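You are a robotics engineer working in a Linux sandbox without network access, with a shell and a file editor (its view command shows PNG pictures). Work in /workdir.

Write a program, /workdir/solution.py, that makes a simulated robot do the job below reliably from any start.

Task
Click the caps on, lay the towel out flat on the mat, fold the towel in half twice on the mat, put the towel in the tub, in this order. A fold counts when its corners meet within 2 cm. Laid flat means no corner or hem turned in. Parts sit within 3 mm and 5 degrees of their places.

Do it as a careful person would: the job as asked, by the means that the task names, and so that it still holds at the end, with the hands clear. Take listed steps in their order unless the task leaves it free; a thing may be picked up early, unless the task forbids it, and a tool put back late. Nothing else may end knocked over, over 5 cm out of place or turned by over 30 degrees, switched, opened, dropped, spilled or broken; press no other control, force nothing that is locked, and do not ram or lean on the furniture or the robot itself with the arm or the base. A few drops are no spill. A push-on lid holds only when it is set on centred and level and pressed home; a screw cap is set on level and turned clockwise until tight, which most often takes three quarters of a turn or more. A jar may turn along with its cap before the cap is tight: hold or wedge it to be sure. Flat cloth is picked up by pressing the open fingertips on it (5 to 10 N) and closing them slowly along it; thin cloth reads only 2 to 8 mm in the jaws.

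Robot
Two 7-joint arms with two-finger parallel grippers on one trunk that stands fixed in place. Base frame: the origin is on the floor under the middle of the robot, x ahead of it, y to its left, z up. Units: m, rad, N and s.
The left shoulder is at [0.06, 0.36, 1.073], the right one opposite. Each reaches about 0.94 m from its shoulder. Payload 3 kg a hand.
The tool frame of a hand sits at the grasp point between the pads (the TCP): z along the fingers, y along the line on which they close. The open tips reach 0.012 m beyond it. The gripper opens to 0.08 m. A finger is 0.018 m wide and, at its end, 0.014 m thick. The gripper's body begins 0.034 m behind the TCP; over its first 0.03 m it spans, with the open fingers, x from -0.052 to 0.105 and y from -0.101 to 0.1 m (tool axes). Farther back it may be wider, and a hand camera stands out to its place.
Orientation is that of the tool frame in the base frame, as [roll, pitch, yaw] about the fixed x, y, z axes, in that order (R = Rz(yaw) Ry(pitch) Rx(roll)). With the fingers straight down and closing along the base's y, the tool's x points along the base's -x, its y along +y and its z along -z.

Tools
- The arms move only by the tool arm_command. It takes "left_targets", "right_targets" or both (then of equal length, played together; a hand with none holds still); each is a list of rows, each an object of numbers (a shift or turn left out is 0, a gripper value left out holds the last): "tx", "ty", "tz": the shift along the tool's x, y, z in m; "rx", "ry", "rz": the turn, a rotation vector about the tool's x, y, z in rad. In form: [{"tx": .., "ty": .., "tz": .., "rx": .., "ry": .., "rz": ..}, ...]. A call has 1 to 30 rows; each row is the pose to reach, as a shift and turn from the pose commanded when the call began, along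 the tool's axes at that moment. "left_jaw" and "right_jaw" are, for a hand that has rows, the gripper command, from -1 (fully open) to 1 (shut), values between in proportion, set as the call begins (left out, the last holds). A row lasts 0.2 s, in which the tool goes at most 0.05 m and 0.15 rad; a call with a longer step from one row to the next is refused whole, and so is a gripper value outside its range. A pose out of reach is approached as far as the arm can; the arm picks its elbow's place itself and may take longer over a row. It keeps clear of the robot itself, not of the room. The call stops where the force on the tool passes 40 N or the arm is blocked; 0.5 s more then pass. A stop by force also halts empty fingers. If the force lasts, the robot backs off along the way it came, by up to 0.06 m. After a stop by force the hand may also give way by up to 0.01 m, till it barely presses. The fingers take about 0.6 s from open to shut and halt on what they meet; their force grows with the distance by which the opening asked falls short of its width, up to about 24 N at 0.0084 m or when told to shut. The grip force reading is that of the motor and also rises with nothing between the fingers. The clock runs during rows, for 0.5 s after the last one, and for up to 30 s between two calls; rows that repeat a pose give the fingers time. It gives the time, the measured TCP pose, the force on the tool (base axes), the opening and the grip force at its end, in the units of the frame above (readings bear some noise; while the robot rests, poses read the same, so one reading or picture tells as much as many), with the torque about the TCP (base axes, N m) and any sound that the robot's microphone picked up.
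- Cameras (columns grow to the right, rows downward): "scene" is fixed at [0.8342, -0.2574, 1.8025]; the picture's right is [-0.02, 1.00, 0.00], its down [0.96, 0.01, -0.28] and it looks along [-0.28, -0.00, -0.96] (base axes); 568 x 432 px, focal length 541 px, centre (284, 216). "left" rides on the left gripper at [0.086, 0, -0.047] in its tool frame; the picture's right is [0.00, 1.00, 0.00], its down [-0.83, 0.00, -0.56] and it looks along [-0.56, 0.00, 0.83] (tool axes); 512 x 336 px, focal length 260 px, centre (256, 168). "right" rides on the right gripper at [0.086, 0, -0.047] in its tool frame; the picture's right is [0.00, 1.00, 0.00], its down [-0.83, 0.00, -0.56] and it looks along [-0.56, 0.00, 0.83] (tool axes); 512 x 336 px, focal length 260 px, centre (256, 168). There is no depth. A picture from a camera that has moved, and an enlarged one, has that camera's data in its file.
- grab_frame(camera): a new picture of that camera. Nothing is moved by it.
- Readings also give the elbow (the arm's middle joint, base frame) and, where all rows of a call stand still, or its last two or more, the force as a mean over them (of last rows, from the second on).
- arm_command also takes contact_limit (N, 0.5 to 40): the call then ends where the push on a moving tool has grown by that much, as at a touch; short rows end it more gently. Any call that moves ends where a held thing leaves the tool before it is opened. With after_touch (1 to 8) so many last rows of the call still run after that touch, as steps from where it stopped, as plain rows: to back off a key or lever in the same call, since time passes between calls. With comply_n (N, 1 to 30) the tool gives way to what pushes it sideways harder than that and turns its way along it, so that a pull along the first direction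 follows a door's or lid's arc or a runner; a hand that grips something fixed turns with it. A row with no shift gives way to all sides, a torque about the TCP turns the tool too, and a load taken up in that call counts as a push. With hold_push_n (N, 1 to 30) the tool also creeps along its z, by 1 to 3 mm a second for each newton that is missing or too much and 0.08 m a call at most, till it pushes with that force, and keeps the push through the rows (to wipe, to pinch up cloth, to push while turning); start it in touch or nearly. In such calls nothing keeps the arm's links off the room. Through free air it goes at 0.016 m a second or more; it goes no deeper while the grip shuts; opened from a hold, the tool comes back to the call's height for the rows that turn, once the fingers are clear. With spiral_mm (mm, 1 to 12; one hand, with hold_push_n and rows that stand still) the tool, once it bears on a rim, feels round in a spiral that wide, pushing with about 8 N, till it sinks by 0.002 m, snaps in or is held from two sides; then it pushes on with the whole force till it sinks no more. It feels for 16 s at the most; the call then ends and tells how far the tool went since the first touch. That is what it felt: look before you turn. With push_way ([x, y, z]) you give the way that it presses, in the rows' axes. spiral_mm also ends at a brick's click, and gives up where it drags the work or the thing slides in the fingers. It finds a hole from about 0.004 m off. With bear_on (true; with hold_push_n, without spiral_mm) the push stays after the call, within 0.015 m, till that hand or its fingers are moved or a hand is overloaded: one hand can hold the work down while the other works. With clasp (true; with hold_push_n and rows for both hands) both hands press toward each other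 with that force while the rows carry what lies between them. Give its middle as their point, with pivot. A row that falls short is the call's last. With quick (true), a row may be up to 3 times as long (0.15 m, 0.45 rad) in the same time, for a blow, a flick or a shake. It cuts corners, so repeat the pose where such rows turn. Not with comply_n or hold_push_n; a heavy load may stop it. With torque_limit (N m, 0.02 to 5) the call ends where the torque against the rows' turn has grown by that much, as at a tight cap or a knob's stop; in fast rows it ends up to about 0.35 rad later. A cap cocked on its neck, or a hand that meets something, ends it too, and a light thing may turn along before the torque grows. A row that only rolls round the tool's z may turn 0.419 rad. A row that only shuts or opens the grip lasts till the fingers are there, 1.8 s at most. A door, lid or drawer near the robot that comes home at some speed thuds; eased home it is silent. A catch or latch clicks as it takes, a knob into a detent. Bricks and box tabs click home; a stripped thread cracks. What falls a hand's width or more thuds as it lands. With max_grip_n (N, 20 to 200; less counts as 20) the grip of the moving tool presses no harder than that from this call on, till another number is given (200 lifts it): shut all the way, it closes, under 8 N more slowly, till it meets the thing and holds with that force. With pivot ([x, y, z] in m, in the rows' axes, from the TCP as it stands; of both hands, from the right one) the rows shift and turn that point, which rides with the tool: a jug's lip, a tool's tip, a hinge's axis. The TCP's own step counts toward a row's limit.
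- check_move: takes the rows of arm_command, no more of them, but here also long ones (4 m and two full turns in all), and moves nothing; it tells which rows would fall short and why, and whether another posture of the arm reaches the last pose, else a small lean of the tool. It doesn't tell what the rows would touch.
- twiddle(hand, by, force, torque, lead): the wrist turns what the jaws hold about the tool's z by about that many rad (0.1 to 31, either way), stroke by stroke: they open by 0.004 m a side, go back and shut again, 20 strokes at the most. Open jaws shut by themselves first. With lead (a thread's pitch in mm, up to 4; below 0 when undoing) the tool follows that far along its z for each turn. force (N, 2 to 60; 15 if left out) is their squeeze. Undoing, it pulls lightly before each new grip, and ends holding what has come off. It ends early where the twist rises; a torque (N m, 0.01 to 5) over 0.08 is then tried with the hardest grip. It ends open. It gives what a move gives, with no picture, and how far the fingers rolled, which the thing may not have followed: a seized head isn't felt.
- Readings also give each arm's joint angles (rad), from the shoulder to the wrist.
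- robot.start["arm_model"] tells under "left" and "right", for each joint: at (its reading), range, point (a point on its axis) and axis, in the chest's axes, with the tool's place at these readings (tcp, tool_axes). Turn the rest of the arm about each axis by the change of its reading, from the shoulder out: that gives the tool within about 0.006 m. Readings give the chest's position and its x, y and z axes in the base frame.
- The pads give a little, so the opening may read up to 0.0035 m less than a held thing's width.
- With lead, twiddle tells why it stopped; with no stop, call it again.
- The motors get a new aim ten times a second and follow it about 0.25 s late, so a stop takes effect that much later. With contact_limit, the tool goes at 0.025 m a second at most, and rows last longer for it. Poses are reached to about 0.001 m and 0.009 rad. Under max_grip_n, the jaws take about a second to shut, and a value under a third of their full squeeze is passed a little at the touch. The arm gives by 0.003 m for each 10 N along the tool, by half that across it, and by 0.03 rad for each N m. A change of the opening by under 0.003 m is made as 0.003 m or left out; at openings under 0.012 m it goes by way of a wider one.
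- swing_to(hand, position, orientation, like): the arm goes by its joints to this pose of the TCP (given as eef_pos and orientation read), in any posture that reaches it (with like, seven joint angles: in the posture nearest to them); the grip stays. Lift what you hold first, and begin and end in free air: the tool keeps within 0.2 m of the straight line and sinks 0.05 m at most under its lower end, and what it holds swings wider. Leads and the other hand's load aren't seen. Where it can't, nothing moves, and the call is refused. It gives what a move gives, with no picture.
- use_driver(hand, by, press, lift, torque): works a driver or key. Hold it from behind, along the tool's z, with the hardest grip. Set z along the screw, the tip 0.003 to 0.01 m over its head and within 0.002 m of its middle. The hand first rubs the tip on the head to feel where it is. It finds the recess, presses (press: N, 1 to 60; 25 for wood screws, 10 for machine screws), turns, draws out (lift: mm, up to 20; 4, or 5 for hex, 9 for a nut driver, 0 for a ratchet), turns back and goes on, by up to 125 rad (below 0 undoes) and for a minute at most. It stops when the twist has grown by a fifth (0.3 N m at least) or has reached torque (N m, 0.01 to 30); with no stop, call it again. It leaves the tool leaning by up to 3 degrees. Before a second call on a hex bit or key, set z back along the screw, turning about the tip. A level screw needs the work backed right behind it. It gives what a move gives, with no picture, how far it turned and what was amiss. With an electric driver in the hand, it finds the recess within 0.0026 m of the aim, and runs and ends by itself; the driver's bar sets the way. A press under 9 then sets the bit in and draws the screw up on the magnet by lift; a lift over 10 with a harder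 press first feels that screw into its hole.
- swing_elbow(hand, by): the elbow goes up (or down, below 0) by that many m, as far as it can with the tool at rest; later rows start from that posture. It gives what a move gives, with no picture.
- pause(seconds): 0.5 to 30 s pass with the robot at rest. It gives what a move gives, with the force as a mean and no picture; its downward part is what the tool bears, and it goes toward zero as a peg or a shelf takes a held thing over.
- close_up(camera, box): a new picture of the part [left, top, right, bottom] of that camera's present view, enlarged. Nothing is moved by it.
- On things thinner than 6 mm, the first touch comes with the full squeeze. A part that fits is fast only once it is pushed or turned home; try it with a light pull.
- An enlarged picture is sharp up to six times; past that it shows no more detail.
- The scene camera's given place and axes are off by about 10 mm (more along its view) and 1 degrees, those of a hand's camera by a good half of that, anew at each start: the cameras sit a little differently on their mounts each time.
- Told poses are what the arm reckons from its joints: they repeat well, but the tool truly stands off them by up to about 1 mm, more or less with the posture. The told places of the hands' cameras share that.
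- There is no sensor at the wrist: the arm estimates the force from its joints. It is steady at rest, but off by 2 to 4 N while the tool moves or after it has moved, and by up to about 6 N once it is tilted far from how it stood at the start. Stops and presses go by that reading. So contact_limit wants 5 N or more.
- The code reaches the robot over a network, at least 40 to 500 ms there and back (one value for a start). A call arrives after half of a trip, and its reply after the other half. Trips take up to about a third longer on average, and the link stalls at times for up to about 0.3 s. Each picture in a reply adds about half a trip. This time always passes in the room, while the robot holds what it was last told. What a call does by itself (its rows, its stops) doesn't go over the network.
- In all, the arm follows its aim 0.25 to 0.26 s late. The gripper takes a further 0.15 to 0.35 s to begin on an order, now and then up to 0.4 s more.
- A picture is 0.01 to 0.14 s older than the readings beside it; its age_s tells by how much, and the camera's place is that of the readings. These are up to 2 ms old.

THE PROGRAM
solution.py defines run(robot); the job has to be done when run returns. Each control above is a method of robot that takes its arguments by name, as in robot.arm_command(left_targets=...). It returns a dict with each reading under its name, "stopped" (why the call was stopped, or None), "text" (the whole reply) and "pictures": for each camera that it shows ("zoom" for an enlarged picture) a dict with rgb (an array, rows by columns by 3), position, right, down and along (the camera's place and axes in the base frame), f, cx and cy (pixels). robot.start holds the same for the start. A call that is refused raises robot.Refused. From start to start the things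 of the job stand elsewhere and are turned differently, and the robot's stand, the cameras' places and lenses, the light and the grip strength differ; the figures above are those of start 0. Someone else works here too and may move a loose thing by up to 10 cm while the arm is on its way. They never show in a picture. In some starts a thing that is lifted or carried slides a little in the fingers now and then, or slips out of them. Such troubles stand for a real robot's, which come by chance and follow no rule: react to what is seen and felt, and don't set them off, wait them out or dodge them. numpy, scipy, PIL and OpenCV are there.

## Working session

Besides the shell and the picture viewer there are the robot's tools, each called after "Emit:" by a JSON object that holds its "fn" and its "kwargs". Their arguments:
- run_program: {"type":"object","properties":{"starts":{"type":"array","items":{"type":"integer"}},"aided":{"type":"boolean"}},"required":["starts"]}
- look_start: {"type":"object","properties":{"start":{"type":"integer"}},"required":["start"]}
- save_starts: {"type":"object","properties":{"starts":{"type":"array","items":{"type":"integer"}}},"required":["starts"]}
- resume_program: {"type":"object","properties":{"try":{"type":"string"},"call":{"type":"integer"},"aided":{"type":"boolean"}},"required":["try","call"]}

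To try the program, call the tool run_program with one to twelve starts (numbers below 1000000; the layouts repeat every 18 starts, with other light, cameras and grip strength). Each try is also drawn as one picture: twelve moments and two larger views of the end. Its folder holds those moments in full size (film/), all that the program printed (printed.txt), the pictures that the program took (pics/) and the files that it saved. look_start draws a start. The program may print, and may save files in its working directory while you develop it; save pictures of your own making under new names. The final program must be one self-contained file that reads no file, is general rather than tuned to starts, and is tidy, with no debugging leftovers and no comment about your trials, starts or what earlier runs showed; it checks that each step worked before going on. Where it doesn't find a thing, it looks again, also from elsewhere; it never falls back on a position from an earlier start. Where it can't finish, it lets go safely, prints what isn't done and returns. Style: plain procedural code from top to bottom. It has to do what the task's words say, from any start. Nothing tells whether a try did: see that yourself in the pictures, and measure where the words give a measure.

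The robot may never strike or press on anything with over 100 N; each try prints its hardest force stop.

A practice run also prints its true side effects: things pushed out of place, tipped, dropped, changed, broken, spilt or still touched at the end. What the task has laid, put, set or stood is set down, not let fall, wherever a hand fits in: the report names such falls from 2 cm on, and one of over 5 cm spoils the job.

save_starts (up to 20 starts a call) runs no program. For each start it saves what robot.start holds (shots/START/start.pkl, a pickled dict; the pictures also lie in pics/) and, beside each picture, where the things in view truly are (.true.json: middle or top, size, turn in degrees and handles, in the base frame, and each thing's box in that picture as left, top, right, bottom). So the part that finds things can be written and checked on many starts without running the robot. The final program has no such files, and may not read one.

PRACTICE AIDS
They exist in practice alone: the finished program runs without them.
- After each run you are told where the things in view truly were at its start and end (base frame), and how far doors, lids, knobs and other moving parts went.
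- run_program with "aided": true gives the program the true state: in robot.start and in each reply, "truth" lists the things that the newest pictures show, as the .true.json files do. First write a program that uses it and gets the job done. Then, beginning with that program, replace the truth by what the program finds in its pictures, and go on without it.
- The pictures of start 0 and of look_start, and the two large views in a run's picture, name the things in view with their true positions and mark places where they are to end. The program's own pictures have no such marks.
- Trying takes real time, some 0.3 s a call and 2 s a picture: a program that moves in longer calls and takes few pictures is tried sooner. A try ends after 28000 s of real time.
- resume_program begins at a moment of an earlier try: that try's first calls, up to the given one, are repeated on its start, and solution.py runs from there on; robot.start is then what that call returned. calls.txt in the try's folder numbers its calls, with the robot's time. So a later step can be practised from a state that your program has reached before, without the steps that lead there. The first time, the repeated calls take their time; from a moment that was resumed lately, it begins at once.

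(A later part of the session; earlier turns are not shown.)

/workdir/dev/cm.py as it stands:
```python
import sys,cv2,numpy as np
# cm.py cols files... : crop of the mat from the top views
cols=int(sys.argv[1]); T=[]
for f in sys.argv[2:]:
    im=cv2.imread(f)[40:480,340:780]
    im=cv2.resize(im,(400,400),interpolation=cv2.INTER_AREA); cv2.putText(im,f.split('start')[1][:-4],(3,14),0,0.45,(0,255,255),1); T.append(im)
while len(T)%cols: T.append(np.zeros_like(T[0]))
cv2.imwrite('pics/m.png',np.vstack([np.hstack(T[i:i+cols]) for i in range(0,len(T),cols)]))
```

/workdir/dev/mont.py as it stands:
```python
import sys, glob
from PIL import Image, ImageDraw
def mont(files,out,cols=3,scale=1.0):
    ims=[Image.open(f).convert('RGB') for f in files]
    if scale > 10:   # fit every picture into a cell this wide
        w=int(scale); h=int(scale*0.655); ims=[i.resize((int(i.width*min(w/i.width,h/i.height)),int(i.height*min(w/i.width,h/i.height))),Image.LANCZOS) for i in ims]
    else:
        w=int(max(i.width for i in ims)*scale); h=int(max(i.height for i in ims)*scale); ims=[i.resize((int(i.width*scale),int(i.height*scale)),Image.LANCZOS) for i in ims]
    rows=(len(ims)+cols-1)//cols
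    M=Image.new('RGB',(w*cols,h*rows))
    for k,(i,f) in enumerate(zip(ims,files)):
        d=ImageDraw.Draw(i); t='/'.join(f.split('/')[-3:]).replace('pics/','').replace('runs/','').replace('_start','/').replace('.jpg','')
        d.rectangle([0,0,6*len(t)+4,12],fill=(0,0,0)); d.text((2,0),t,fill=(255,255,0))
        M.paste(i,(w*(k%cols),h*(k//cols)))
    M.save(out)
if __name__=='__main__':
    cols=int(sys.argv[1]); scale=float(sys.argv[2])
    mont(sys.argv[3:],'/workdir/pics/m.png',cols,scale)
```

```bash
cd /workdir; python3 dev/brief.py runs/090_*; for s in 0 1 2 5 6 10 11 14 17; do echo "== $s"; grep -E "FOLD1|FOLD2|scooped|hung|laid|TUB|shortfall|END|REGRIP|stroke|PACKET|CARRY|ODD" runs/090_start$s/notes.txt | sed -n '/FOLD1/,$p'; done
```

```text
090_start0 one@19 r10.9 aslant@34 hem@55 c.927/t0 c.949/t0 c1.00/t0 FLAT@118z2,4,2,2 o-1.3 o1.0 l2.4 r2.4 S(151,295,0.96) b0 b0 b13 l3.7 r6.5 P(149,151,0.95) FOLD215 Sl5.1 Sr5.4 T(153,161,0.92) TUB29 DONE@213
090_start1 one@19 r2.9 aslant@34 hem@54 c.931/t0 c.974/t0 c1.00/t0 FLAT@113z14,2,2,2 o0.4 o-3.7 l2.5 r2.5 S(151,297,0.96) b0 b10 l4.3 r5.2 P(147,150,0.96) FOLD219 Sl5.9 Sr10.6 T(149,162,0.93) TUB24 DONE@205
090_start10 one@19 r2.5 aslant@34 hem@54 c.935/t0 c.967/t0 c1.01/t0 FLAT@117z2,4,3,2 o0.1 o1.3 l2.5 r2.5 S(153,298,0.95) b0 b8 l3.2 r7.2 P(150,151,0.94) FOLD214 Sl4.3 Sr9.7 T(150,162,0.93) TUB23 T(149,162,0.94) TUB23 T(149,162,0.93) TUB23 DONE@230
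090_start11 one@19 r3.0 aslant@34 hem@53 c.935/t0 c.968/t0 c1.02/t0 FLAT@114z2,4,5,2 o1.3 o-1.2 l2.8 r3.2 S(151,297,0.97) b0 b7 b11 l4.2 r7.2 P(150,152,0.94) FOLD216 Sl7.2 Sr3.8 T(151,154,0.91) TUB18 DONE@209
090_start14 one@19 r3.0 aslant@34 hem@53 c.947/t0 c1.00/t0 c1.02/t0 FLAT@115z2,3,2,2 o-0.4 o-0.6 l2.5 r2.5 S(151,297,0.97) b0 b9 l2.9 r6.5 P(149,152,0.95) FOLD216 Sl6.3 Sr4.0 T(149,158,0.95) TUB29 DONE@204
090_start17 one@19 r2.5 aslant@34 hem@53 c.934/t0 c.966/t0 c1.00/t0 FLAT@114z2,5,2,2 o-0.5 o1.8 l2.5 r2.5 S(152,297,0.96) b0 b9 l4.3 r10.4 P(150,158,0.92) FOLD219 FAILED@182
090_start2 one@19 tips@37 bared@47 hem@68 c.953/t8 c.979/t0 c.983/t0 c1.00/t0 FLAT@160z4,12,2,5 o0.1 o1.7 l2.5 r2.5 S(153,293,0.95) b0 b0 b16 l4.9 r2.1 P(148,155,0.94) FOLD215 Sl4.2 Sr4.2 T(153,154,0.94) TUB31 DONE@255
090_start4 one@19 r2.5 aslant@35 hem@54 c.925/t0 c.945/t0 c1.00/t0 FLAT@116z10,4,7,2 o1.5 o1.9 l2.3 r0.0 r0.0 r2.3 S(152,300,0.95) b0 b0 b0 b0 l2.3 r3.1 l2.3 l2.3 FAILED@201
090_start5 one@19 r2.5 aslant@34 hem@53 c.932/t0 c.985/t0 c1.00/t0 FLAT@118z2,3,2,2 o0.1 o-0.1 l6.2 r5.6 S(152,298,0.95) b0 b10 l3.9 r5.9 P(149,151,0.94) FOLD217 Sl5.0 Sr9.5 T(150,159,0.93) TUB36 DONE@211
090_start6 one@19 r2.2 aslant@35 hem@55 c.931/t0 c.963/t0 c.992/t0 c1.00/t0 FLAT@146z2,2,2,2 o0.8 o1.8 l0.0 r2.2 l2.2 S(152,297,0.96) b0 b0 b9 l3.3 r5.9 P(152,152,0.94) FOLD215 Sl4.8 Sr3.7 T(151,154,0.91) TUB22 DONE@250
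090_start7 one@21 one@42 None@47 one@67 r2.5 aslant@82 None@88 one@107 tips@124 bared@134 None@140 one@165 one@184 tips@201 bared@211 hem@232 c.845/t28 U28 cap
090_start9 one@21 one@41 r0.3 r2.4 aslant@60 None@66 hem@97 c.928/t15 U14 c.880/t44 U44 c.703/t92 hem@160 c.893/t16 U16 c.832/t70 U70 one@213 tips@231 NOSTROKE None@237 one@259 None@264 cap
== 0
[147 256s] FOLD1 MAX294 -151,-149,3 -149,-149,2 -149,144,4 -152,145,6
[173 297s] hung MAX33 -140,-150,26 -142,-138,21 -151,-119,23 -147,-123,31
[174 301s] laid MAX14 -142,-34,6 -149,-34,2 -147,-31,2 -143,-21,2
[189 328s] PACKET 0.1498 0.151 0.9532
[189 328s] FOLD2 MAX15 -142,-34,6 -149,-34,2 -147,-30,2 -142,-20,2
[200 351s] scooped l z5.4 F3.9 gap5.1 
[200 351s] scooped r z6.5 F5.3 gap5.4 
[200 351s] scooped MAX16 -141,-35,7 -148,-35,2 -147,-30,2 -142,-20,2
[201 356s] hung MAX23 -145,236,16 -148,245,12 -156,256,12 -144,254,15
[202 359s] laid MAX28 -139,249,9 -144,252,5 -147,258,5 -134,277,5
[213 382s] TUB 0.1533 0.1614 0.9157 T
[213 382s] TUB MAX29 -144,249,9 -149,252,5 -151,259,5 -137,277,5
[213 382s] shortfall [0. 7. 0. 0. 0.]
[214 385s] END MAX29 -144,249,9 -149,252,5 -151,259,5 -137,277,5
== 1
[142 245s] FOLD1 MAX297 -147,-144,14 -150,-149,2 -151,148,2 -153,148,3
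[162 280s] hung MAX38 -133,-155,28 -141,-143,20 -142,-118,20 -139,-118,26
[163 283s] laid MAX18 -140,-32,17 -149,-36,5 -149,-30,4 -147,-23,2
[181 315s] PACKET 0.147 0.15 0.9603
[181 315s] FOLD2 MAX19 -140,-31,18 -149,-35,5 -149,-30,4 -147,-23,2
[192 339s] scooped l z6.5 F5.7 gap5.9 
[192 339s] scooped r z5.9 F8.1 gap10.6 
[192 339s] scooped MAX15 -148,-23,16 -150,-34,5 -149,-30,4 -147,-23,2
[193 344s] hung MAX30 -157,229,30 -161,240,11 -167,251,12 -164,251,15
[194 347s] laid MAX25 -154,276,22 -159,257,6 -163,261,5 -163,275,5
[196 350s] ODD  ["left hand out of reach, approached as far as the arm can: row 5 (row 5: the arm can't ta
[205 370s] TUB 0.1497 0.162 0.9279 T
[205 370s] TUB MAX24 -154,276,22 -158,258,6 -163,261,5 -162,276,5
[205 370s] shortfall [13.5  0.   0.   0.   0. ]
[206 372s] END MAX24 -154,276,22 -158,258,6 -163,261,5 -162,276,5
== 2
[189 321s] FOLD1 MAX293 -148,-128,11 -144,-129,2 -150,163,5 -151,164,8
[215 360s] hung MAX23 -130,-121,24 -143,-115,19 -141,-102,19 -136,-98,26
[216 364s] laid MAX16 -144,-33,14 -154,-34,7 -148,-30,4 -147,-22,2
[231 387s] PACKET 0.1487 0.1554 0.9365
[231 387s] FOLD2 MAX15 -144,-33,11 -155,-33,3 -149,-29,4 -147,-21,2
[242 410s] scooped l z5.2 F5.5 gap4.2 
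[242 410s] scooped r z7.5 F8.6 gap4.2 
[242 410s] scooped MAX14 -146,-25,15 -147,-34,4 -148,-30,3 -147,-21,2
[243 414s] hung MAX24 -169,233,32 -161,242,15 -168,251,15 -160,250,17
[244 418s] laid MAX32 -162,265,15 -157,251,5 -165,256,5 -161,283,5
[246 420s] ODD  ["left hand out of reach, approached as far as the arm can: row 5 (row 5: the arm can't ta
[255 439s] TUB 0.1532 0.1548 0.9397 T
[255 439s] TUB MAX31 -163,265,15 -158,252,5 -166,256,5 -161,283,5
[255 439s] shortfall [10.   8.5  8.5  6.   0. ]
[256 442s] END MAX31 -163,265,15 -158,252,5 -166,256,5 -161,283,5
== 5
[151 250s] FOLD1 MAX299 -150,-151,4 -148,-146,2 -150,148,2 -152,146,3
[171 285s] hung MAX27 -132,-147,23 -135,-145,21 -141,-124,20 -142,-122,28
[172 289s] laid MAX17 -144,-35,8 -149,-35,4 -150,-28,4 -149,-19,2
[187 313s] PACKET 0.149 0.1518 0.9379
[187 313s] FOLD2 MAX17 -144,-35,8 -149,-35,4 -150,-28,4 -149,-19,2
[198 335s] scooped l z5.5 F3.5 gap5.0 
[198 335s] scooped r z5.3 F0.2 gap9.5 
[198 335s] scooped MAX19 -143,-37,8 -147,-38,4 -149,-30,3 -149,-19,2
[199 340s] hung MAX25 -139,236,15 -153,234,11 -163,245,11 -160,246,17
[200 345s] laid MAX36 -146,252,10 -163,253,6 -164,261,5 -165,283,5
[211 364s] TUB 0.1509 0.1591 0.9316 T
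[211 364s] TUB MAX36 -149,251,10 -163,253,6 -164,261,5 -165,283,5
[211 364s] shortfall [0. 0. 0. 0. 0.]
[212 367s] END MAX36 -149,251,10 -163,253,6 -164,261,5 -165,283,5
== 6
[184 340s] FOLD1 MAX298 -101,-120,3 -99,-118,2 -100,178,2 -99,178,4
[210 386s] hung MAX29 -104,-106,37 -99,-89,25 -90,-86,21 -90,-83,31
[211 390s] laid MAX15 -102,-31,9 -102,-33,2 -91,-30,3 -97,-18,2
[226 418s] PACKET 0.152 0.152 0.9403
[226 418s] FOLD2 MAX15 -103,-31,9 -102,-33,2 -91,-30,3 -97,-18,2
[237 440s] scooped l z5.5 F6.8 gap4.8 
[237 440s] scooped r z6.4 F7.5 gap3.7 
[237 440s] scooped MAX17 -97,-33,9 -96,-35,2 -91,-30,2 -97,-18,2
[238 446s] hung MAX15 -154,236,16 -151,246,11 -145,245,8 -147,247,12
[239 449s] laid MAX23 -136,255,12 -136,256,5 -131,258,5 -139,277,5
[250 473s] TUB 0.1517 0.1545 0.9069 T
[250 473s] TUB MAX22 -137,256,12 -137,256,5 -132,258,5 -140,277,5
[250 473s] shortfall [0. 0. 0. 0. 0.]
[251 476s] END MAX22 -137,256,12 -137,256,5 -132,258,5 -140,277,5
== 10
[146 289s] FOLD1 MAX299 -152,-149,5 -149,-150,2 -151,146,2 -152,149,3
[166 326s] hung MAX35 -150,-164,35 -138,-139,24 -143,-139,22 -145,-129,32
[167 329s] laid MAX14 -148,-33,8 -148,-35,4 -148,-30,3 -150,-21,2
[182 356s] PACKET 0.15 0.151 0.9419
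[182 356s] FOLD2 MAX14 -149,-33,8 -148,-35,4 -148,-29,3 -150,-21,2
[193 379s] scooped l z5.9 F6.7 gap4.3 
[193 379s] scooped r z5.8 F7.0 gap9.7 
[193 379s] scooped MAX13 -155,-22,8 -149,-33,4 -149,-28,3 -150,-21,2
[194 384s] hung MAX19 -163,234,28 -156,243,12 -162,242,11 -161,244,15
[195 387s] laid MAX23 -167,265,12 -160,251,5 -165,253,5 -167,273,5
[206 407s] TUB 0.1508 0.1621 0.9281 T
[206 407s] TUB MAX23 -167,263,12 -160,250,5 -165,252,5 -167,272,5
[206 407s] shortfall [15.   0.  11.5  0.  10. ]
[211 416s] stroke l y-1.5 l0.0 g0 s11 F[-1.  2.  2.]
[218 425s] TUB 0.1496 0.1621 0.9355 T
[218 425s] TUB MAX23 -166,252,11 -160,240,5 -164,242,5 -167,262,5
[218 425s] shortfall [13.5  0.  11.5  0.   8.5]
[223 434s] stroke l y-1.5 l0.0 g0 s11 F[-1.  2.  3.]
[230 443s] TUB 0.1492 0.1629 0.9339 T
[230 443s] TUB MAX23 -165,241,11 -159,229,5 -163,231,5 -166,251,5
[230 443s] shortfall [13.5 14.  11.   9.   8.5]
[231 446s] END MAX23 -165,241,11 -159,229,5 -163,231,5 -166,251,5
== 11
[143 240s] FOLD1 MAX297 -152,-149,3 -150,-149,2 -151,148,2 -153,146,2
[169 280s] hung MAX25 -139,-142,23 -149,-136,19 -156,-123,19 -140,-117,23
[170 283s] laid MAX16 -143,-33,6 -153,-34,5 -154,-31,3 -142,-22,2
[185 308s] PACKET 0.1507 0.1521 0.9428
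[185 308s] FOLD2 MAX16 -144,-32,6 -153,-34,4 -153,-31,3 -142,-22,2
[196 330s] scooped l z6.9 F6.8 gap7.2 
[196 330s] scooped r z5.9 F7.0 gap3.8 
[196 330s] scooped MAX14 -151,-27,6 -152,-33,4 -151,-32,3 -142,-22,2
[197 335s] hung MAX16 -152,240,18 -146,243,7 -149,245,7 -140,247,10
[198 338s] laid MAX19 -150,267,7 -146,262,6 -147,263,5 -132,274,5
[209 358s] TUB 0.1515 0.1547 0.9098 T
[209 358s] TUB MAX18 -147,260,7 -144,257,6 -146,259,5 -131,270,5
[209 358s] shortfall [0. 6. 0. 0. 0.]
[210 360s] END MAX18 -147,260,7 -144,257,6 -146,259,5 -131,270,5
== 14
[144 291s] FOLD1 MAX298 -152,-151,4 -149,-150,2 -153,147,2 -154,144,3
[164 331s] hung MAX37 -138,-157,24 -146,-154,19 -154,-123,19 -144,-127,24
[165 335s] laid MAX15 -143,-35,8 -149,-36,4 -150,-32,3 -142,-22,2
[180 365s] PACKET 0.149 0.152 0.9511
[180 365s] FOLD2 MAX16 -144,-33,8 -149,-35,4 -150,-30,3 -142,-20,2
[191 393s] scooped l z7.7 F10.7 gap6.3 
[191 393s] scooped r z6.4 F5.0 gap4.0 
[191 393s] scooped MAX17 -145,-33,7 -146,-38,4 -149,-33,2 -142,-21,2
[192 398s] hung MAX21 -152,235,18 -147,240,9 -163,251,10 -162,251,16
[193 402s] laid MAX29 -164,255,11 -161,247,6 -166,256,5 -165,276,5
[204 423s] TUB 0.1498 0.1588 0.9476 T
[204 423s] TUB MAX29 -164,254,11 -160,246,6 -166,255,5 -164,275,5
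[204 423s] shortfall [7.5 7.  7.  6.  6.5]
[205 426s] END MAX29 -164,254,11 -160,246,6 -166,255,5 -164,275,5
== 17
[146 284s] FOLD1 MAX297 -151,-148,3 -149,-147,2 -149,149,2 -151,147,2
[166 323s] hung MAX31 -135,-155,27 -140,-134,20 -152,-130,20 -144,-129,27
[167 327s] laid MAX21 -134,-32,10 -143,-35,4 -154,-31,3 -150,-21,2
[182 354s] PACKET 0.1503 0.1582 0.9249
[182 354s] FOLD2 MAX19 -136,-32,10 -143,-35,4 -154,-31,3 -150,-21,2
```

```bash
cd /workdir; for s in 108 109 110 113 118 120 123 124; do echo "== $s"; grep -E "FOLD2|scooped MAX|hung|laid|TUB M" runs/089_start$s/notes.txt | sed -n '/FOLD2/,$p'; done; grep -n -A8 "^def tub_ways" dev/d_fold_v10.py; python3 dev/mont.py 4 400 runs/090_start{0,1,2,5,6,10,11,14}/s*_tub.jpg; ls runs/090_start0/ runs/090_start0/pics | head -80
```

```text
== 108
[299 539s] FOLD2 MAX15 -149,-30,10 -155,-36,5 -144,-33,3 -147,-23,2
[310 565s] scooped MAX14 -152,-27,9 -153,-36,4 -144,-32,3 -147,-23,2
[336 616s] scooped MAX15 -154,-23,10 -152,-36,5 -145,-33,3 -147,-23,2
[337 621s] hung MAX30 -156,240,79 -154,244,59 -167,258,57 -165,259,59
[338 625s] laid MAX17 -160,260,13 -156,244,8 -166,248,6 -165,259,5
[349 645s] TUB MAX16 -160,260,13 -156,245,8 -166,248,6 -165,259,5
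== 109
[286 501s] FOLD2 MAX16 -143,-33,13 -149,-36,6 -148,-27,5 -150,-22,3
[298 526s] scooped MAX13 -146,-27,13 -148,-35,7 -148,-27,5 -150,-22,4
[325 578s] scooped MAX16 -152,-21,13 -149,-36,6 -147,-29,4 -150,-22,3
[326 582s] hung MAX31 -169,239,80 -168,250,60 -165,252,62 -167,262,58
[327 588s] laid MAX17 -165,260,16 -161,245,8 -168,257,8 -165,258,6
[338 607s] TUB MAX17 -165,260,17 -162,245,8 -168,256,8 -165,258,6
== 110
[398 648s] FOLD2 MAX15 -148,-32,15 -154,-35,5 -152,-26,4 -147,-23,2
[409 671s] scooped MAX14 -147,-27,15 -147,-37,5 -148,-32,3 -147,-24,2
[410 675s] hung MAX37 -157,242,78 -150,257,59 -170,271,59 -161,268,57
[411 680s] laid MAX21 -164,259,18 -156,245,11 -176,251,6 -169,261,5
[422 698s] TUB MAX21 -163,260,17 -156,246,11 -176,252,6 -169,262,5
== 113
[278 510s] FOLD2 MAX11 -143,-33,8 -151,-34,6 -146,-31,3 -146,-25,2
[289 535s] scooped MAX12 -151,-27,9 -150,-36,5 -145,-33,3 -146,-25,2
[315 590s] scooped MAX11 -151,-26,8 -150,-36,4 -145,-34,3 -146,-25,2
[341 643s] scooped MAX13 -152,-25,7 -149,-38,4 -144,-35,2 -146,-25,2
[342 647s] hung MAX30 -164,246,81 -165,253,61 -170,268,61 -164,268,60
[343 651s] laid MAX18 -162,261,11 -155,245,6 -162,248,5 -160,261,5
[354 673s] TUB MAX17 -161,261,11 -155,245,6 -162,248,5 -160,261,5
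== 118
[264 437s] FOLD2 MAX14 -148,-30,6 -150,-35,3 -144,-32,2 -145,-21,2
[275 459s] scooped MAX12 -148,-25,6 -144,-34,5 -144,-32,3 -145,-22,2
[276 463s] hung MAX25 -157,259,78 -153,270,60 -162,275,59 -157,275,62
[277 467s] laid MAX22 -167,263,7 -152,247,9 -164,254,7 -160,264,5
[288 485s] TUB MAX22 -166,263,7 -151,246,9 -163,253,7 -159,263,5
== 120
[277 452s] FOLD2 MAX14 -145,-33,8 -151,-34,4 -148,-29,3 -142,-23,2
[288 474s] scooped MAX14 -147,-35,8 -152,-34,4 -148,-30,3 -142,-23,2
[289 478s] hung MAX18 -164,253,61 -165,266,58 -167,271,59 -164,271,62
[290 482s] laid MAX24 -161,246,10 -159,246,5 -162,250,5 -162,270,5
[304 503s] TUB MAX23 -161,247,11 -159,246,5 -162,250,5 -161,269,5
== 123
[409 816s] FOLD2 MAX20 -155,-31,19 -150,-21,2 -156,-29,3 -157,-33,4
[420 843s] scooped MAX18 -157,-23,19 -150,-21,2 -156,-28,3 -156,-32,4
[421 848s] hung MAX37 -155,245,71 -152,280,59 -156,272,55 -150,269,58
[422 851s] laid MAX30 -160,260,21 -149,271,5 -152,258,5 -134,259,5
[433 872s] TUB MAX29 -156,257,21 -146,269,5 -148,256,5 -131,257,5
== 124
[267 501s] FOLD2 MAX12 -146,-30,12 -154,-34,4 -148,-29,4 -147,-26,2
[278 528s] scooped MAX11 -150,-25,11 -151,-35,5 -148,-29,4 -147,-26,2
[279 532s] hung MAX40 -156,245,75 -160,260,55 -167,275,58 -164,282,61
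[280 538s] laid MAX38 -156,261,15 -155,247,5 -167,259,7 -170,282,6
[291 563s] TUB MAX37 -157,262,15 -156,248,5 -168,259,7 -171,282,6
212:def tub_ways(near, far):
213-    """Ways from grips on the last crease up above the tub (to the fourth pose), and over its rim down into it."""
214-    tub, yaw, _ = W.things["tub"]
215-    span, angle, onward = np.linalg.norm(near - far), heading(far - near) + np.pi, toward(yaw + np.pi / 2)
216-    steps = [((near + far) / 2, TOUCH + z, span, angle) for z in (0.0, 0.08, 0.19)]
217-    return abreast(steps + [(tub + y * onward, TOUCH + z, span, np.pi + yaw) for y, z in TUB_WAY])
218-
219-
220-def gather_crease(poses, tucks, outward):
runs/090_start0/:
FOLD211.pkl
TUB12.pkl
calls.txt
film
film.png
hem10.pkl
hem8.pkl
hem9.pkl
log.jsonl
notes.txt
pics
printed.txt
s01_one.jpg
s02_two.jpg
s03_two.jpg
s04_flat.jpg
s05_flat.jpg
s06_flat.jpg
s07_strip.jpg
s08_hem.jpg
s09_hem.jpg
s10_hem.jpg
s11_packet.jpg
s12_tub.jpg
solution.py
state.pkl
strip7.pkl

runs/090_start0/pics:
000_left.json
000_left.png
000_right.json
000_right.png
000_scene.json
000_scene.png
002_left.json
002_left.png
007_left.json
007_left.png
011_left.json
011_left.png
015_left.json
015_left.png
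028_right.json
028_right.png
048_right.json
048_right.png
053_right.json
053_right.png
077_right.json
077_right.png
081_right.json
081_right.png
084_right.json
084_right.png
110_right.json
110_right.png
113_right.json
113_right.png
138_right.json
138_right.png
141_right.json
141_right.png
144_right.json
144_right.png
151_left.json
151_left.png
152_right.json
152_right.png
171_right.json
171_right.png
174_right.json
174_right.png
177_right.json
177_right.png
182_zoom.json
182_zoom.png
188_zoom.json
188_zoom.png
```

View /workdir/pics/m.png

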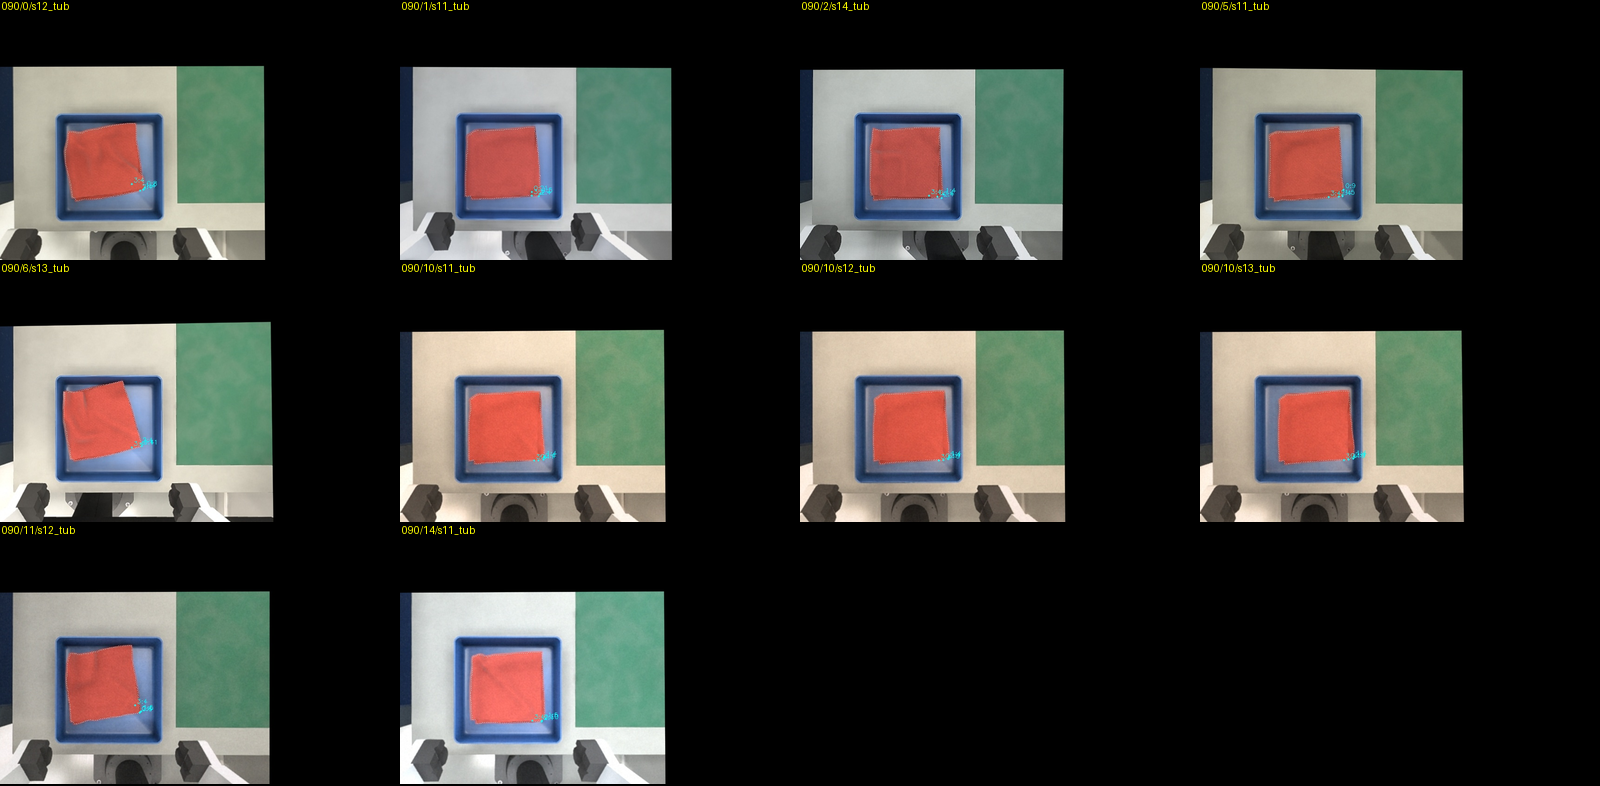

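```bash
cd /workdir; grep -n -B1 -A3 "^TUB_WAY" dev/d_fold_v10.py; grep -n -A3 "^TUB_WAY" runs/089_start108/solution.py; ls runs/090_start0/pics | tail -12; ls runs/090_start0/film
```

```text
207-# How the hands bring the hanging towel over the tub's rim: how far beyond the tub's middle, and how high.
208:TUB_WAY = ((-0.06, 0.19), (-0.06, 0.16), (-0.085, 0.15), (-0.085, 0.14), (-0.03, 0.105), (0.01, 0.06), (0.04, 0.02),
209-           (0.058, 0.012))
210-
211-
1767:TUB_WAY = ((-0.06, 0.19), (-0.06, 0.16), (-0.085, 0.15), (-0.085, 0.14), (-0.03, 0.105), (0.01, 0.06), (0.04, 0.02),
1768-           (0.058, 0.012))
1769-
1770-
217_right.json
217_right.png
220_right.json
220_right.png
223_right.json
223_right.png
224_left.json
224_left.png
247_left.json
247_left.png
250_left.json
250_left.png
00_0s.png
01_16s.png
02_45s.png
03_67s.png
04_98s.png
05_117s.png
06_149s.png
07_176s.png
08_220s.png
09_263s.png
10_332s.png
11_385s.png
```

```bash
cd /workdir; sed -n '/FLAT/,$p' runs/090_start4/notes.txt | cut -c1-200; python3 dev/mont.py 4 480 runs/090_start4/s*_{strip,hem}.jpg runs/090_start17/s*_{strip,packet}.jpg
```

```text
[116 222s] true FLAT (-153,-141,10) (142,-139,4) (142,157,7) (-152,144,2) open 0.99
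[116 222s] fold plan (1,2) (([-1.52  -0.005  0.1  ],[ 1.57 -0.   -0.1 ]),0,[0.029 0.028])
[122 234s] chord l (297.5,0.75)
[122 234s] offset l 1.5 len 294.3
[123 234s] chord r (294,-2)
[123 234s] offset r 1.9 len 295.0
[126 238s] ODD row 3 (right hand): the force on the tool passed its limit at 40 
[128 241s] ODD row 1 (right hand): the force on the tool passed its limit at 40 
[129 245s] ridge 2.5 l z3.2 F2.6 gap2.3 
[129 245s] ridge 2.5 r z3.7 F4.3 gap0.0 
[133 250s] ODD row 1 (right hand): the force on the tool passed its limit at 40 
[134 254s] ridge 3.5 r z3.8 F0.3 gap0.0 
[137 256s] ODD row 3 (right hand): the force on the tool passed its limit at 40 
[138 258s] ODD row 2 (right hand): the force on the tool passed its limit at 40 
[139 260s] ODD row 2 (right hand): the force on the tool passed its limit at 40 
[140 266s] ridge 4.5 r z4.1 F6.0 gap2.3 
[141 270s] hung MAX297 -148,-120,31 -128,-112,35 -128,177,37 -137,174,35
[142 273s] laid MAX302 -104,-124,8 -101,-118,2 -97,178,2 -102,172,2
[158 300s] STRIP 0.1525 0.3001 0.9513
[158 300s] FOLD1 MAX302 -104,-124,8 -101,-118,2 -97,178,2 -102,172,2
[162 308s] hems -0.00075 0 0
[162 308s] hems MAX302 -104,-124,8 -101,-118,2 -97,178,2 -102,172,2
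[165 312s] ODD  ['left hand out of reach, approached as far as the arm can: row 1 (row 1: the arm is stret
[166 313s] ODD  ['left hand out of reach, approached as far as the arm can: row 3 (row 3: the arm is stret
[168 316s] hems -0.00075 0 0
[168 316s] hems MAX302 -104,-124,8 -101,-118,2 -97,178,2 -102,172,2
[171 319s] ODD  ['left hand out of reach, approached as far as the arm can: row 1 (row 1: the arm is stret
[172 320s] ODD  ['left hand out of reach, approached as far as the arm can: row 3 (row 3: the arm is stret
[174 323s] hems -0.00075 0 0
[174 323s] hems MAX302 -104,-124,8 -101,-118,2 -97,178,2 -102,172,2
[177 326s] ODD  ['left hand out of reach, approached as far as the arm can: row 1 (row 1: the arm is stret
[178 327s] ODD  ['left hand out of reach, approached as far as the arm can: row 3 (row 3: the arm is stret
[180 330s] hems -0.001 0 0
[180 330s] hems MAX302 -104,-124,8 -101,-118,2 -97,178,2 -102,172,2
[180 330s] room 1 0.007008
[185 341s] offset2 -4.9 -4.3
[189 350s] ridge 2.0 l z5.7 F5.2 gap2.3 
[189 350s] ridge 2.0 r z5.2 F8.2 gap3.1 
[193 359s] ridge 3.0 l z5.4 F5.2 gap2.3 
[197 368s] ridge 4.0 l z5.4 F7.5 gap2.3 
[201 375s] FAILED
[201 375s] UNFINISHED no second round
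```

View /workdir/pics/m.png

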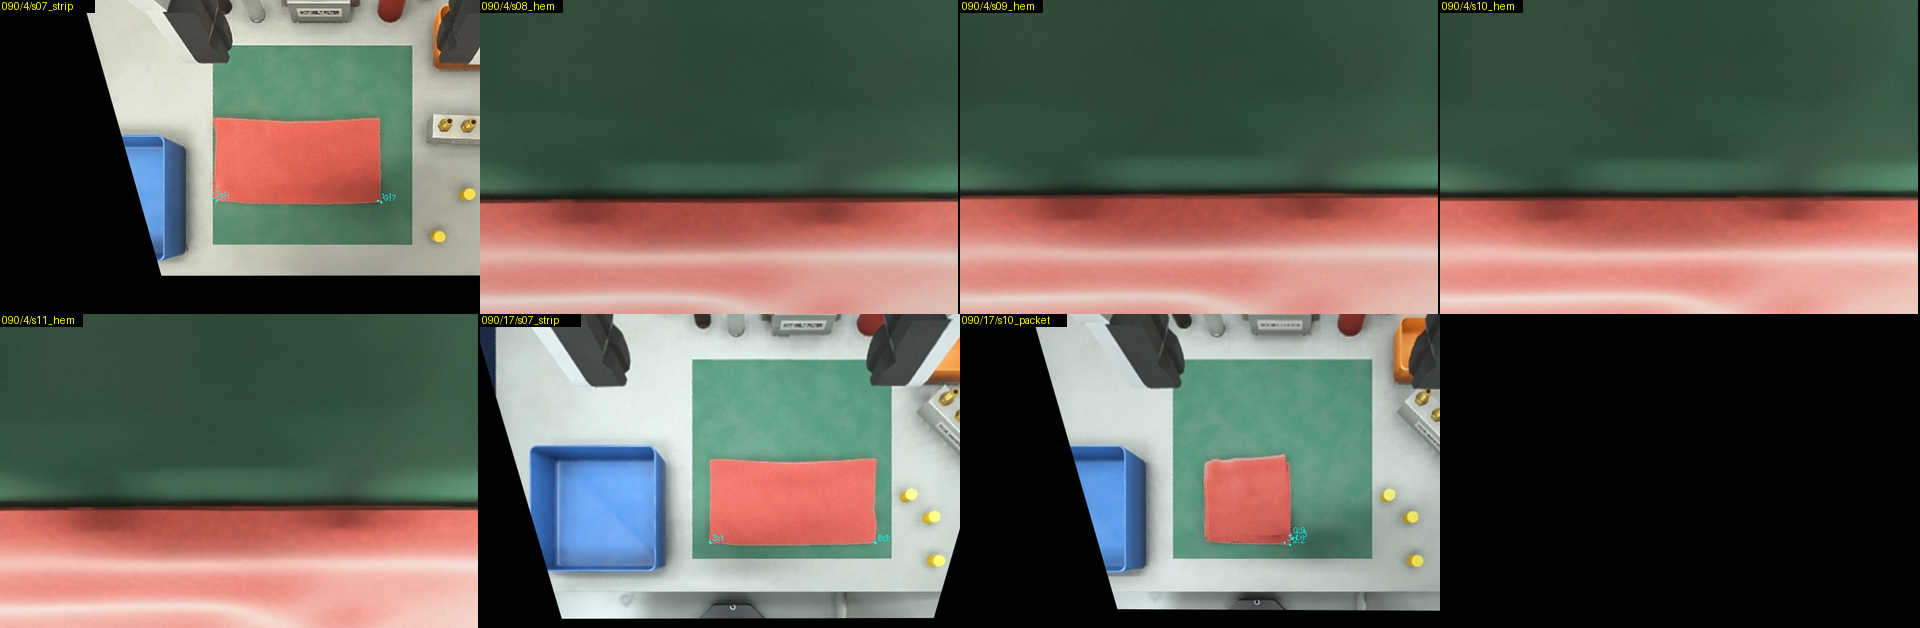

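```bash
cd /workdir; python3 dev/lc.py 090_start4 left 159 169 2>&1 | cut -c1-220; python3 dev/lc.py 090_start6 left 185 200 2>&1 | cut -c1-220; python3 - <<'E'
import json
for l in open('/workdir/runs/090_start4/log.jsonl'):
    d=json.loads(l)
    if d['n'] in (165,166): print({k:v for k,v in d['r'].items() if 'reach' in k}, d['r']['left_joint angles'])
E
cat dev/lc.py
```

```text
159 swing_to 302.6 {'hand': 'right'} 
     [0.38  0.154 1.081] F [ 1.2 -1.1 -1.5] T [ 0.13  0.21 -0.01] gap 0.0497 q [ 0.583 -0.524 -0.012  2.566 -0.003  1.103 -0.995] 
160 swing_to 307.0 {'hand': 'left'} 
     [ 0.385 -0.383  0.851] F [ 0.2 -0.8 -0.1] T [0.14 0.07 0.13] gap 0.0497 q [ 1.162  1.117  0.106  0.915 -0.48   1.038  1.426] 
161 arm_command 308.2 {'left_targets': (2, [0.0198, 0.0001, 0.0558]), 'left_jaw': -0.17500000000000004} 
     [ 0.385 -0.383  0.791] F [-0.8 -0.8  0.1] T [ 0.14 -0.07 -0.01] gap 0.0466 q [ 1.169  1.222  0.087  0.876 -0.489  0.962  1.454] 
162 close_up
163 arm_command 310.1 {'left_targets': (1, [-0.0271, 0.0004, 0.0257])} 
     [ 0.419 -0.382  0.775] F [ 0.4 -1.2  0.9] T [0.04 0.07 0.33] gap 0.0466 q [ 1.155  1.45   0.082  0.501 -0.442  1.094  1.344] 
164 arm_command 311.7 {'left_targets': (2, [0.0041, -0.0008, 0.0122])} 
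     [ 0.418 -0.382  0.764] F [-0.2 -0.7 -0.9] T [0.11 0.05 0.16] gap 0.0466 q [ 1.168  1.497  0.054  0.445 -0.412  1.093  1.337] 
165 arm_command 312.8 {'left_targets': (2, [0.0013, -0.001, 0.0076])} 
     [ 0.418 -0.382  0.763] F [-0.2 -0.7 -0.9] T [0.12 0.04 0.18] gap 0.0466 q [ 1.166  1.497  0.054  0.445 -0.412  1.093  1.337] 
166 arm_command 314.5 {'left_targets': (4, [-0.0123, -0.0, 0.0043])} 
     [ 0.424 -0.38   0.763] F [-1.1 -0.5 -1.1] T [ 0.   -0.01  0.15] gap 0.0466 q [ 1.203  1.48  -0.106  0.483 -0.237  1.061  1.302] 
167 arm_command 315.9 {'left_targets': (2, [0.0272, -0.0031, -0.0399])} 
     [ 0.385 -0.382  0.792] F [ 0.1 -0.4 -1.2] T [0.13 0.1  0.05] gap 0.0466 q [ 1.258  1.22  -0.086  0.883 -0.297  0.944  1.395] 
168 close_up
169 arm_command 317.8 {'left_targets': (1, [-0.0274, -0.0007, 0.0265])} 
     [ 0.419 -0.383  0.775] F [ 1.5  0.1 -1.9] T [0.01 0.2  0.08] gap 0.0466 q [ 1.206  1.421 -0.08   0.557 -0.269  1.051  1.309] 
185 swing_to 342.4 {'hand': 'right'} 
     [0.38  0.155 1.08 ] F [ 0.1 -0.8 -0.8] T [ 0.03 -0.2  -0.11] gap 0.0503 q [ 0.59  -0.529 -0.017  2.571 -0.009  1.096 -0.995] 
186 swing_to 346.7 {'hand': 'left'} 
     [ 0.385 -0.381  0.85 ] F [ 1.   0.2 -0.7] T [ 0.02  0.04 -0.03] gap 0.0503 q [ 1.155  1.1    0.112  0.949 -0.489  1.023  1.443] 
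187 arm_command 348.2 {'left_targets': (2, [0.0195, -0.0001, 0.0556]), 'left_jaw': -0.17500000000000004} 
     [ 0.385 -0.381  0.791] F [ 0.2 -0.1  0.2] T [-0.12 -0.16 -0.02] gap 0.0474 q [ 1.166  1.216  0.093  0.887 -0.497  0.967  1.456] 
188 close_up
189 arm_command 349.9 {'left_targets': (1, [-0.007, 0.0, 0.0184])} 
     [ 0.397 -0.381  0.776] F [-2.  -0.9  0. ] T [ 0.08 -0.33 -0.19] gap 0.0474 q [ 1.157  1.288  0.091  0.794 -0.489  0.979  1.428] 
190 arm_command 351.2 {'left_targets': (2, [0.0042, -0.0003, 0.0133])} 
     [ 0.397 -0.382  0.762] F [ 0.7 -0.4  0.1] T [-0.05 -0.04 -0.15] gap 0.0474 q [ 1.164  1.34   0.086  0.731 -0.483  0.99   1.431] 
191 arm_command 352.4 {'left_targets': (2, [0.0019, 0.0004, 0.0062])} 
     [ 0.398 -0.382  0.759] F [-0.3 -0.9  5.1] T [ 0.02  0.1  -0.14] gap 0.0474 q [ 1.162  1.347  0.086  0.73  -0.483  0.979  1.424] 
192 arm_command 354.1 {'left_targets': (4, [-0.0122, 0.0, 0.0044])} 
     [ 0.41  -0.382  0.758] F [-2.3 -0.6  5.3] T [ 0.16  0.   -0.11] gap 0.0474 q [ 1.155  1.415  0.087  0.606 -0.468  1.025  1.382] 
193 arm_command 355.5 {'left_targets': (2, [0.0132, 0.0008, -0.0398])} 
     [ 0.386 -0.38   0.788] F [ 0.5 -1.6 -0.5] T [ 0.27 -0.1  -0.14] gap 0.0474 q [ 1.166  1.222  0.087  0.883 -0.485  0.965  1.459] 
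194 close_up
195 arm_command 357.1 {'left_targets': (1, [-0.0069, -0.0011, 0.0151])} 
     [ 0.397 -0.381  0.777] F [-1.  -1.2 -0.9] T [ 0.08 -0.36 -0.15] gap 0.0474 q [ 1.157  1.283  0.087  0.799 -0.478  0.977  1.424] 
196 arm_command 358.3 {'left_targets': (2, [0.0045, -0.0003, 0.014])} 
     [ 0.397 -0.382  0.763] F [-1.4 -1.5  0.7] T [ 0.23 -0.27 -0.04] gap 0.0474 q [ 1.168  1.34   0.077  0.733 -0.48   0.988  1.424] 
197 arm_command 359.6 {'left_targets': (2, [0.0019, 0.0005, 0.0063])} 
     [ 0.398 -0.382  0.758] F [-1.7  0.   6. ] T [ 0.08 -0.25 -0.09] gap 0.0474 q [ 1.166  1.356  0.08   0.714 -0.473  0.99   1.421] 
198 arm_command 361.2 {'left_targets': (4, [-0.0123, -0.0, 0.0043])} 
     [ 0.41  -0.382  0.759] F [-2.8 -1.1  6. ] T [ 0.05 -0.17 -0.22] gap 0.0474 q [ 1.159  1.426  0.08   0.588 -0.456  1.035  1.379] 
199 arm_command 362.4 {'left_targets': (2, [0.013, 0.001, -0.0394])} 
     [ 0.386 -0.38   0.788] F [ 1.3 -2.3 -0.7] T [ 0.32  0.16 -0.13] gap 0.0474 q [ 1.173  1.222  0.079  0.885 -0.483  0.963  1.457] 
200 close_up
{'left hand out of reach, approached as far as the arm can': 'row 1 (row 1: the arm is stretched; short by 0.005 m and 0.0 rad)'} [1.166, 1.497, 0.054, 0.445, -0.412, 1.093, 1.337]
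{'left hand out of reach, approached as far as the arm can': 'row 3 (row 3: the arm is stretched; short by 0.005 m and 0.0 rad)'} [1.203, 1.48, -0.106, 0.483, -0.237, 1.061, 1.302]
import json,sys,numpy as np
np.set_printoptions(precision=3,suppress=True,linewidth=200)
L=[json.loads(l) for l in open(f'runs/{sys.argv[1]}/log.jsonl')]
side=sys.argv[2]
for n in range(int(sys.argv[3]),int(sys.argv[4])+1):
    e=L[n]; r=e['r']; kw={k:(v if not k.endswith('targets') else (len(v),np.round([v[-1].get(a,0) for a in ('tx','ty','tz')],4).tolist())) for k,v in e['kw'].items() if k not in ('like','position','orientation')}
    if side+'_eef_pos' not in r: print(n,e['call']); continue
    print(n,e['call'],'%.1f'%r['t'],kw,'\n    ',np.array(r[side+'_eef_pos']),'F',np.array(r[side+'_contact_force']),'T',np.array(r[side+'_torque']),'gap',r[side+'_finger_gap'],'q',np.array(r[side+'_joint angles']),(r.get('stopped') or '')[:50])
```

```bash
cd /workdir; ls runs/090_start9 runs/090_start7 | grep jpg | tr '\n' ' '; python3 dev/cm.py 6 runs/090_start9/s*.jpg; grep -E "SEEN|unroll|stroke|did|pinch|tail" runs/090_start9/notes.txt | cut -c1-180
```

```text
s01_one.jpg s02_one.jpg s03_letgo.jpg s04_one.jpg s05_two.jpg s06_letgo.jpg s07_one.jpg s08_two.jpg s09_apex.jpg s10_letgo.jpg s11_one.jpg s12_one.jpg s13_two.jpg s14_apex.jpg s15_two.jpg s16_unroll.jpg s01_one.jpg s02_one.jpg s03_two.jpg s04_letgo.jpg s05_two.jpg s06_unroll.jpg s07_unroll.jpg s08_two.jpg s09_unroll.jpg s10_unroll.jpg s11_one.jpg s12_two.jpg s13_apex.jpg s14_letgo.jpg s15_one.jpg s16_letgo.jpg s17_one.jpg [9 12s] SEEN 0.265 [149. 132. 168. 200.] [14. 11. 36. 26.] bow 26.6 off 397
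[16 25s] pinch R [ 3. -2.] 0 lean0.0 l z1.6 F6.0 gap2.4 
[21 37s] did one
[29 50s] SEEN 0.499 [247. 386. 240. 158.] [59. 32. 77. 22.] bow 57.9 off 435
[37 68s] pinch X [-5.  4.] 0 lean0.2 l z3.4 F0.1 gap2.7 
[41 82s] did one
[44 85s] tail 0.3546 0.0002759 0.4514 0
[60 118s] did aslant
[64 124s] tail 0.3234 4.752e-11 0.5422 1
[66 156s] did None
[74 168s] SEEN 0.568 [285. 360. 225. 224.] [131.   0.  54.   0.] bow 90.7 off 266
[82 183s] pinch X [-1. -1.] 0 lean0.2 l z3.3 F2.6 gap1.8 
[90 194s] pinch X [-1. -1.] 0 lean0.0 r z1.5 F1.2 gap2.4 
[97 211s] did hem
[109 228s] SEEN 0.928 [276. 295. 267. 281.] [ 0.  0.  0. 15.] bow 12.6 off 155
[109 228s] unroll 0.0145
[114 240s] stroke r y2.3 l0.0 g0 s41 F[ 2. -2.  3.]
[122 251s] SEEN 0.880 [286. 272. 267. 284.] [ 0.  0.  0. 44.] bow 34.1 off 156
[122 251s] unroll 0.04423
[127 265s] stroke r y2.4 l0.0 g0 s100 F[ 2. -3.  4.]
[135 275s] SEEN 0.703 [284. 275. 277. 242.] [ 0.  0.  0. 92.] bow 73.3 off 156
[143 289s] pinch X [ 2. -1.] 0 lean0.2 l z4.7 F1.8 gap1.8 
[151 300s] pinch X [-2.  5.] 0 lean0.0 r z3.1 F1.0 gap2.6 
[160 318s] did hem
[172 332s] SEEN 0.893 [271. 280. 288. 263.] [ 0.  0.  0. 16.] bow 15.4 off 166
[172 332s] unroll 0.01642
[177 344s] stroke r y2.3 l0.0 g0 s44 F[ 2. -2.  2.]
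[188 359s] SEEN 0.832 [274. 274. 279. 283.] [ 0.  0.  0. 70.] bow 53.7 off 166
[188 359s] unroll 0.07006
[194 377s] stroke r y2.4 l0.0 g0 s152 F[ 3. -1.  5.]
[202 387s] SEEN 0.445 [248. 156. 304. 329.] [155.  46.   0.   0.] bow 90.8 off 318
[210 403s] pinch X [3. 2.] 0 lean0.0 l z1.4 F0.3 gap3.0 
[213 411s] did one
[216 416s] tail 0.3974 0.001123 0.3594 0
[224 432s] pinch X [3. 9.] 0 lean0.0 r z1.6 F-0.7 gap3.5 
[231 445s] did tips
[235 451s] tail 0.4045 1.578e-06 0.3591 1
[237 454s] did None
[248 468s] SEEN 0.365 [236. 435. 240. 147.] [  0.  26. 122.   0.] bow 69.1 off 302
[256 485s] pinch R [-11. -12.] 0 lean0.0 l z4.4 F7.6 gap2.9 
[259 495s] did one
[262 498s] tail 0.3104 3.626e-05 0.4746 0
[264 501s] did None
[272 512s] SEEN 0.559 [323. 345. 166. 162.] [33. 46. 42. 38.] bow 31.3 off 416
[280 530s] pinch R [-2. -0.] 0 lean0.0 l z2.8 F7.0 gap3.0 
```

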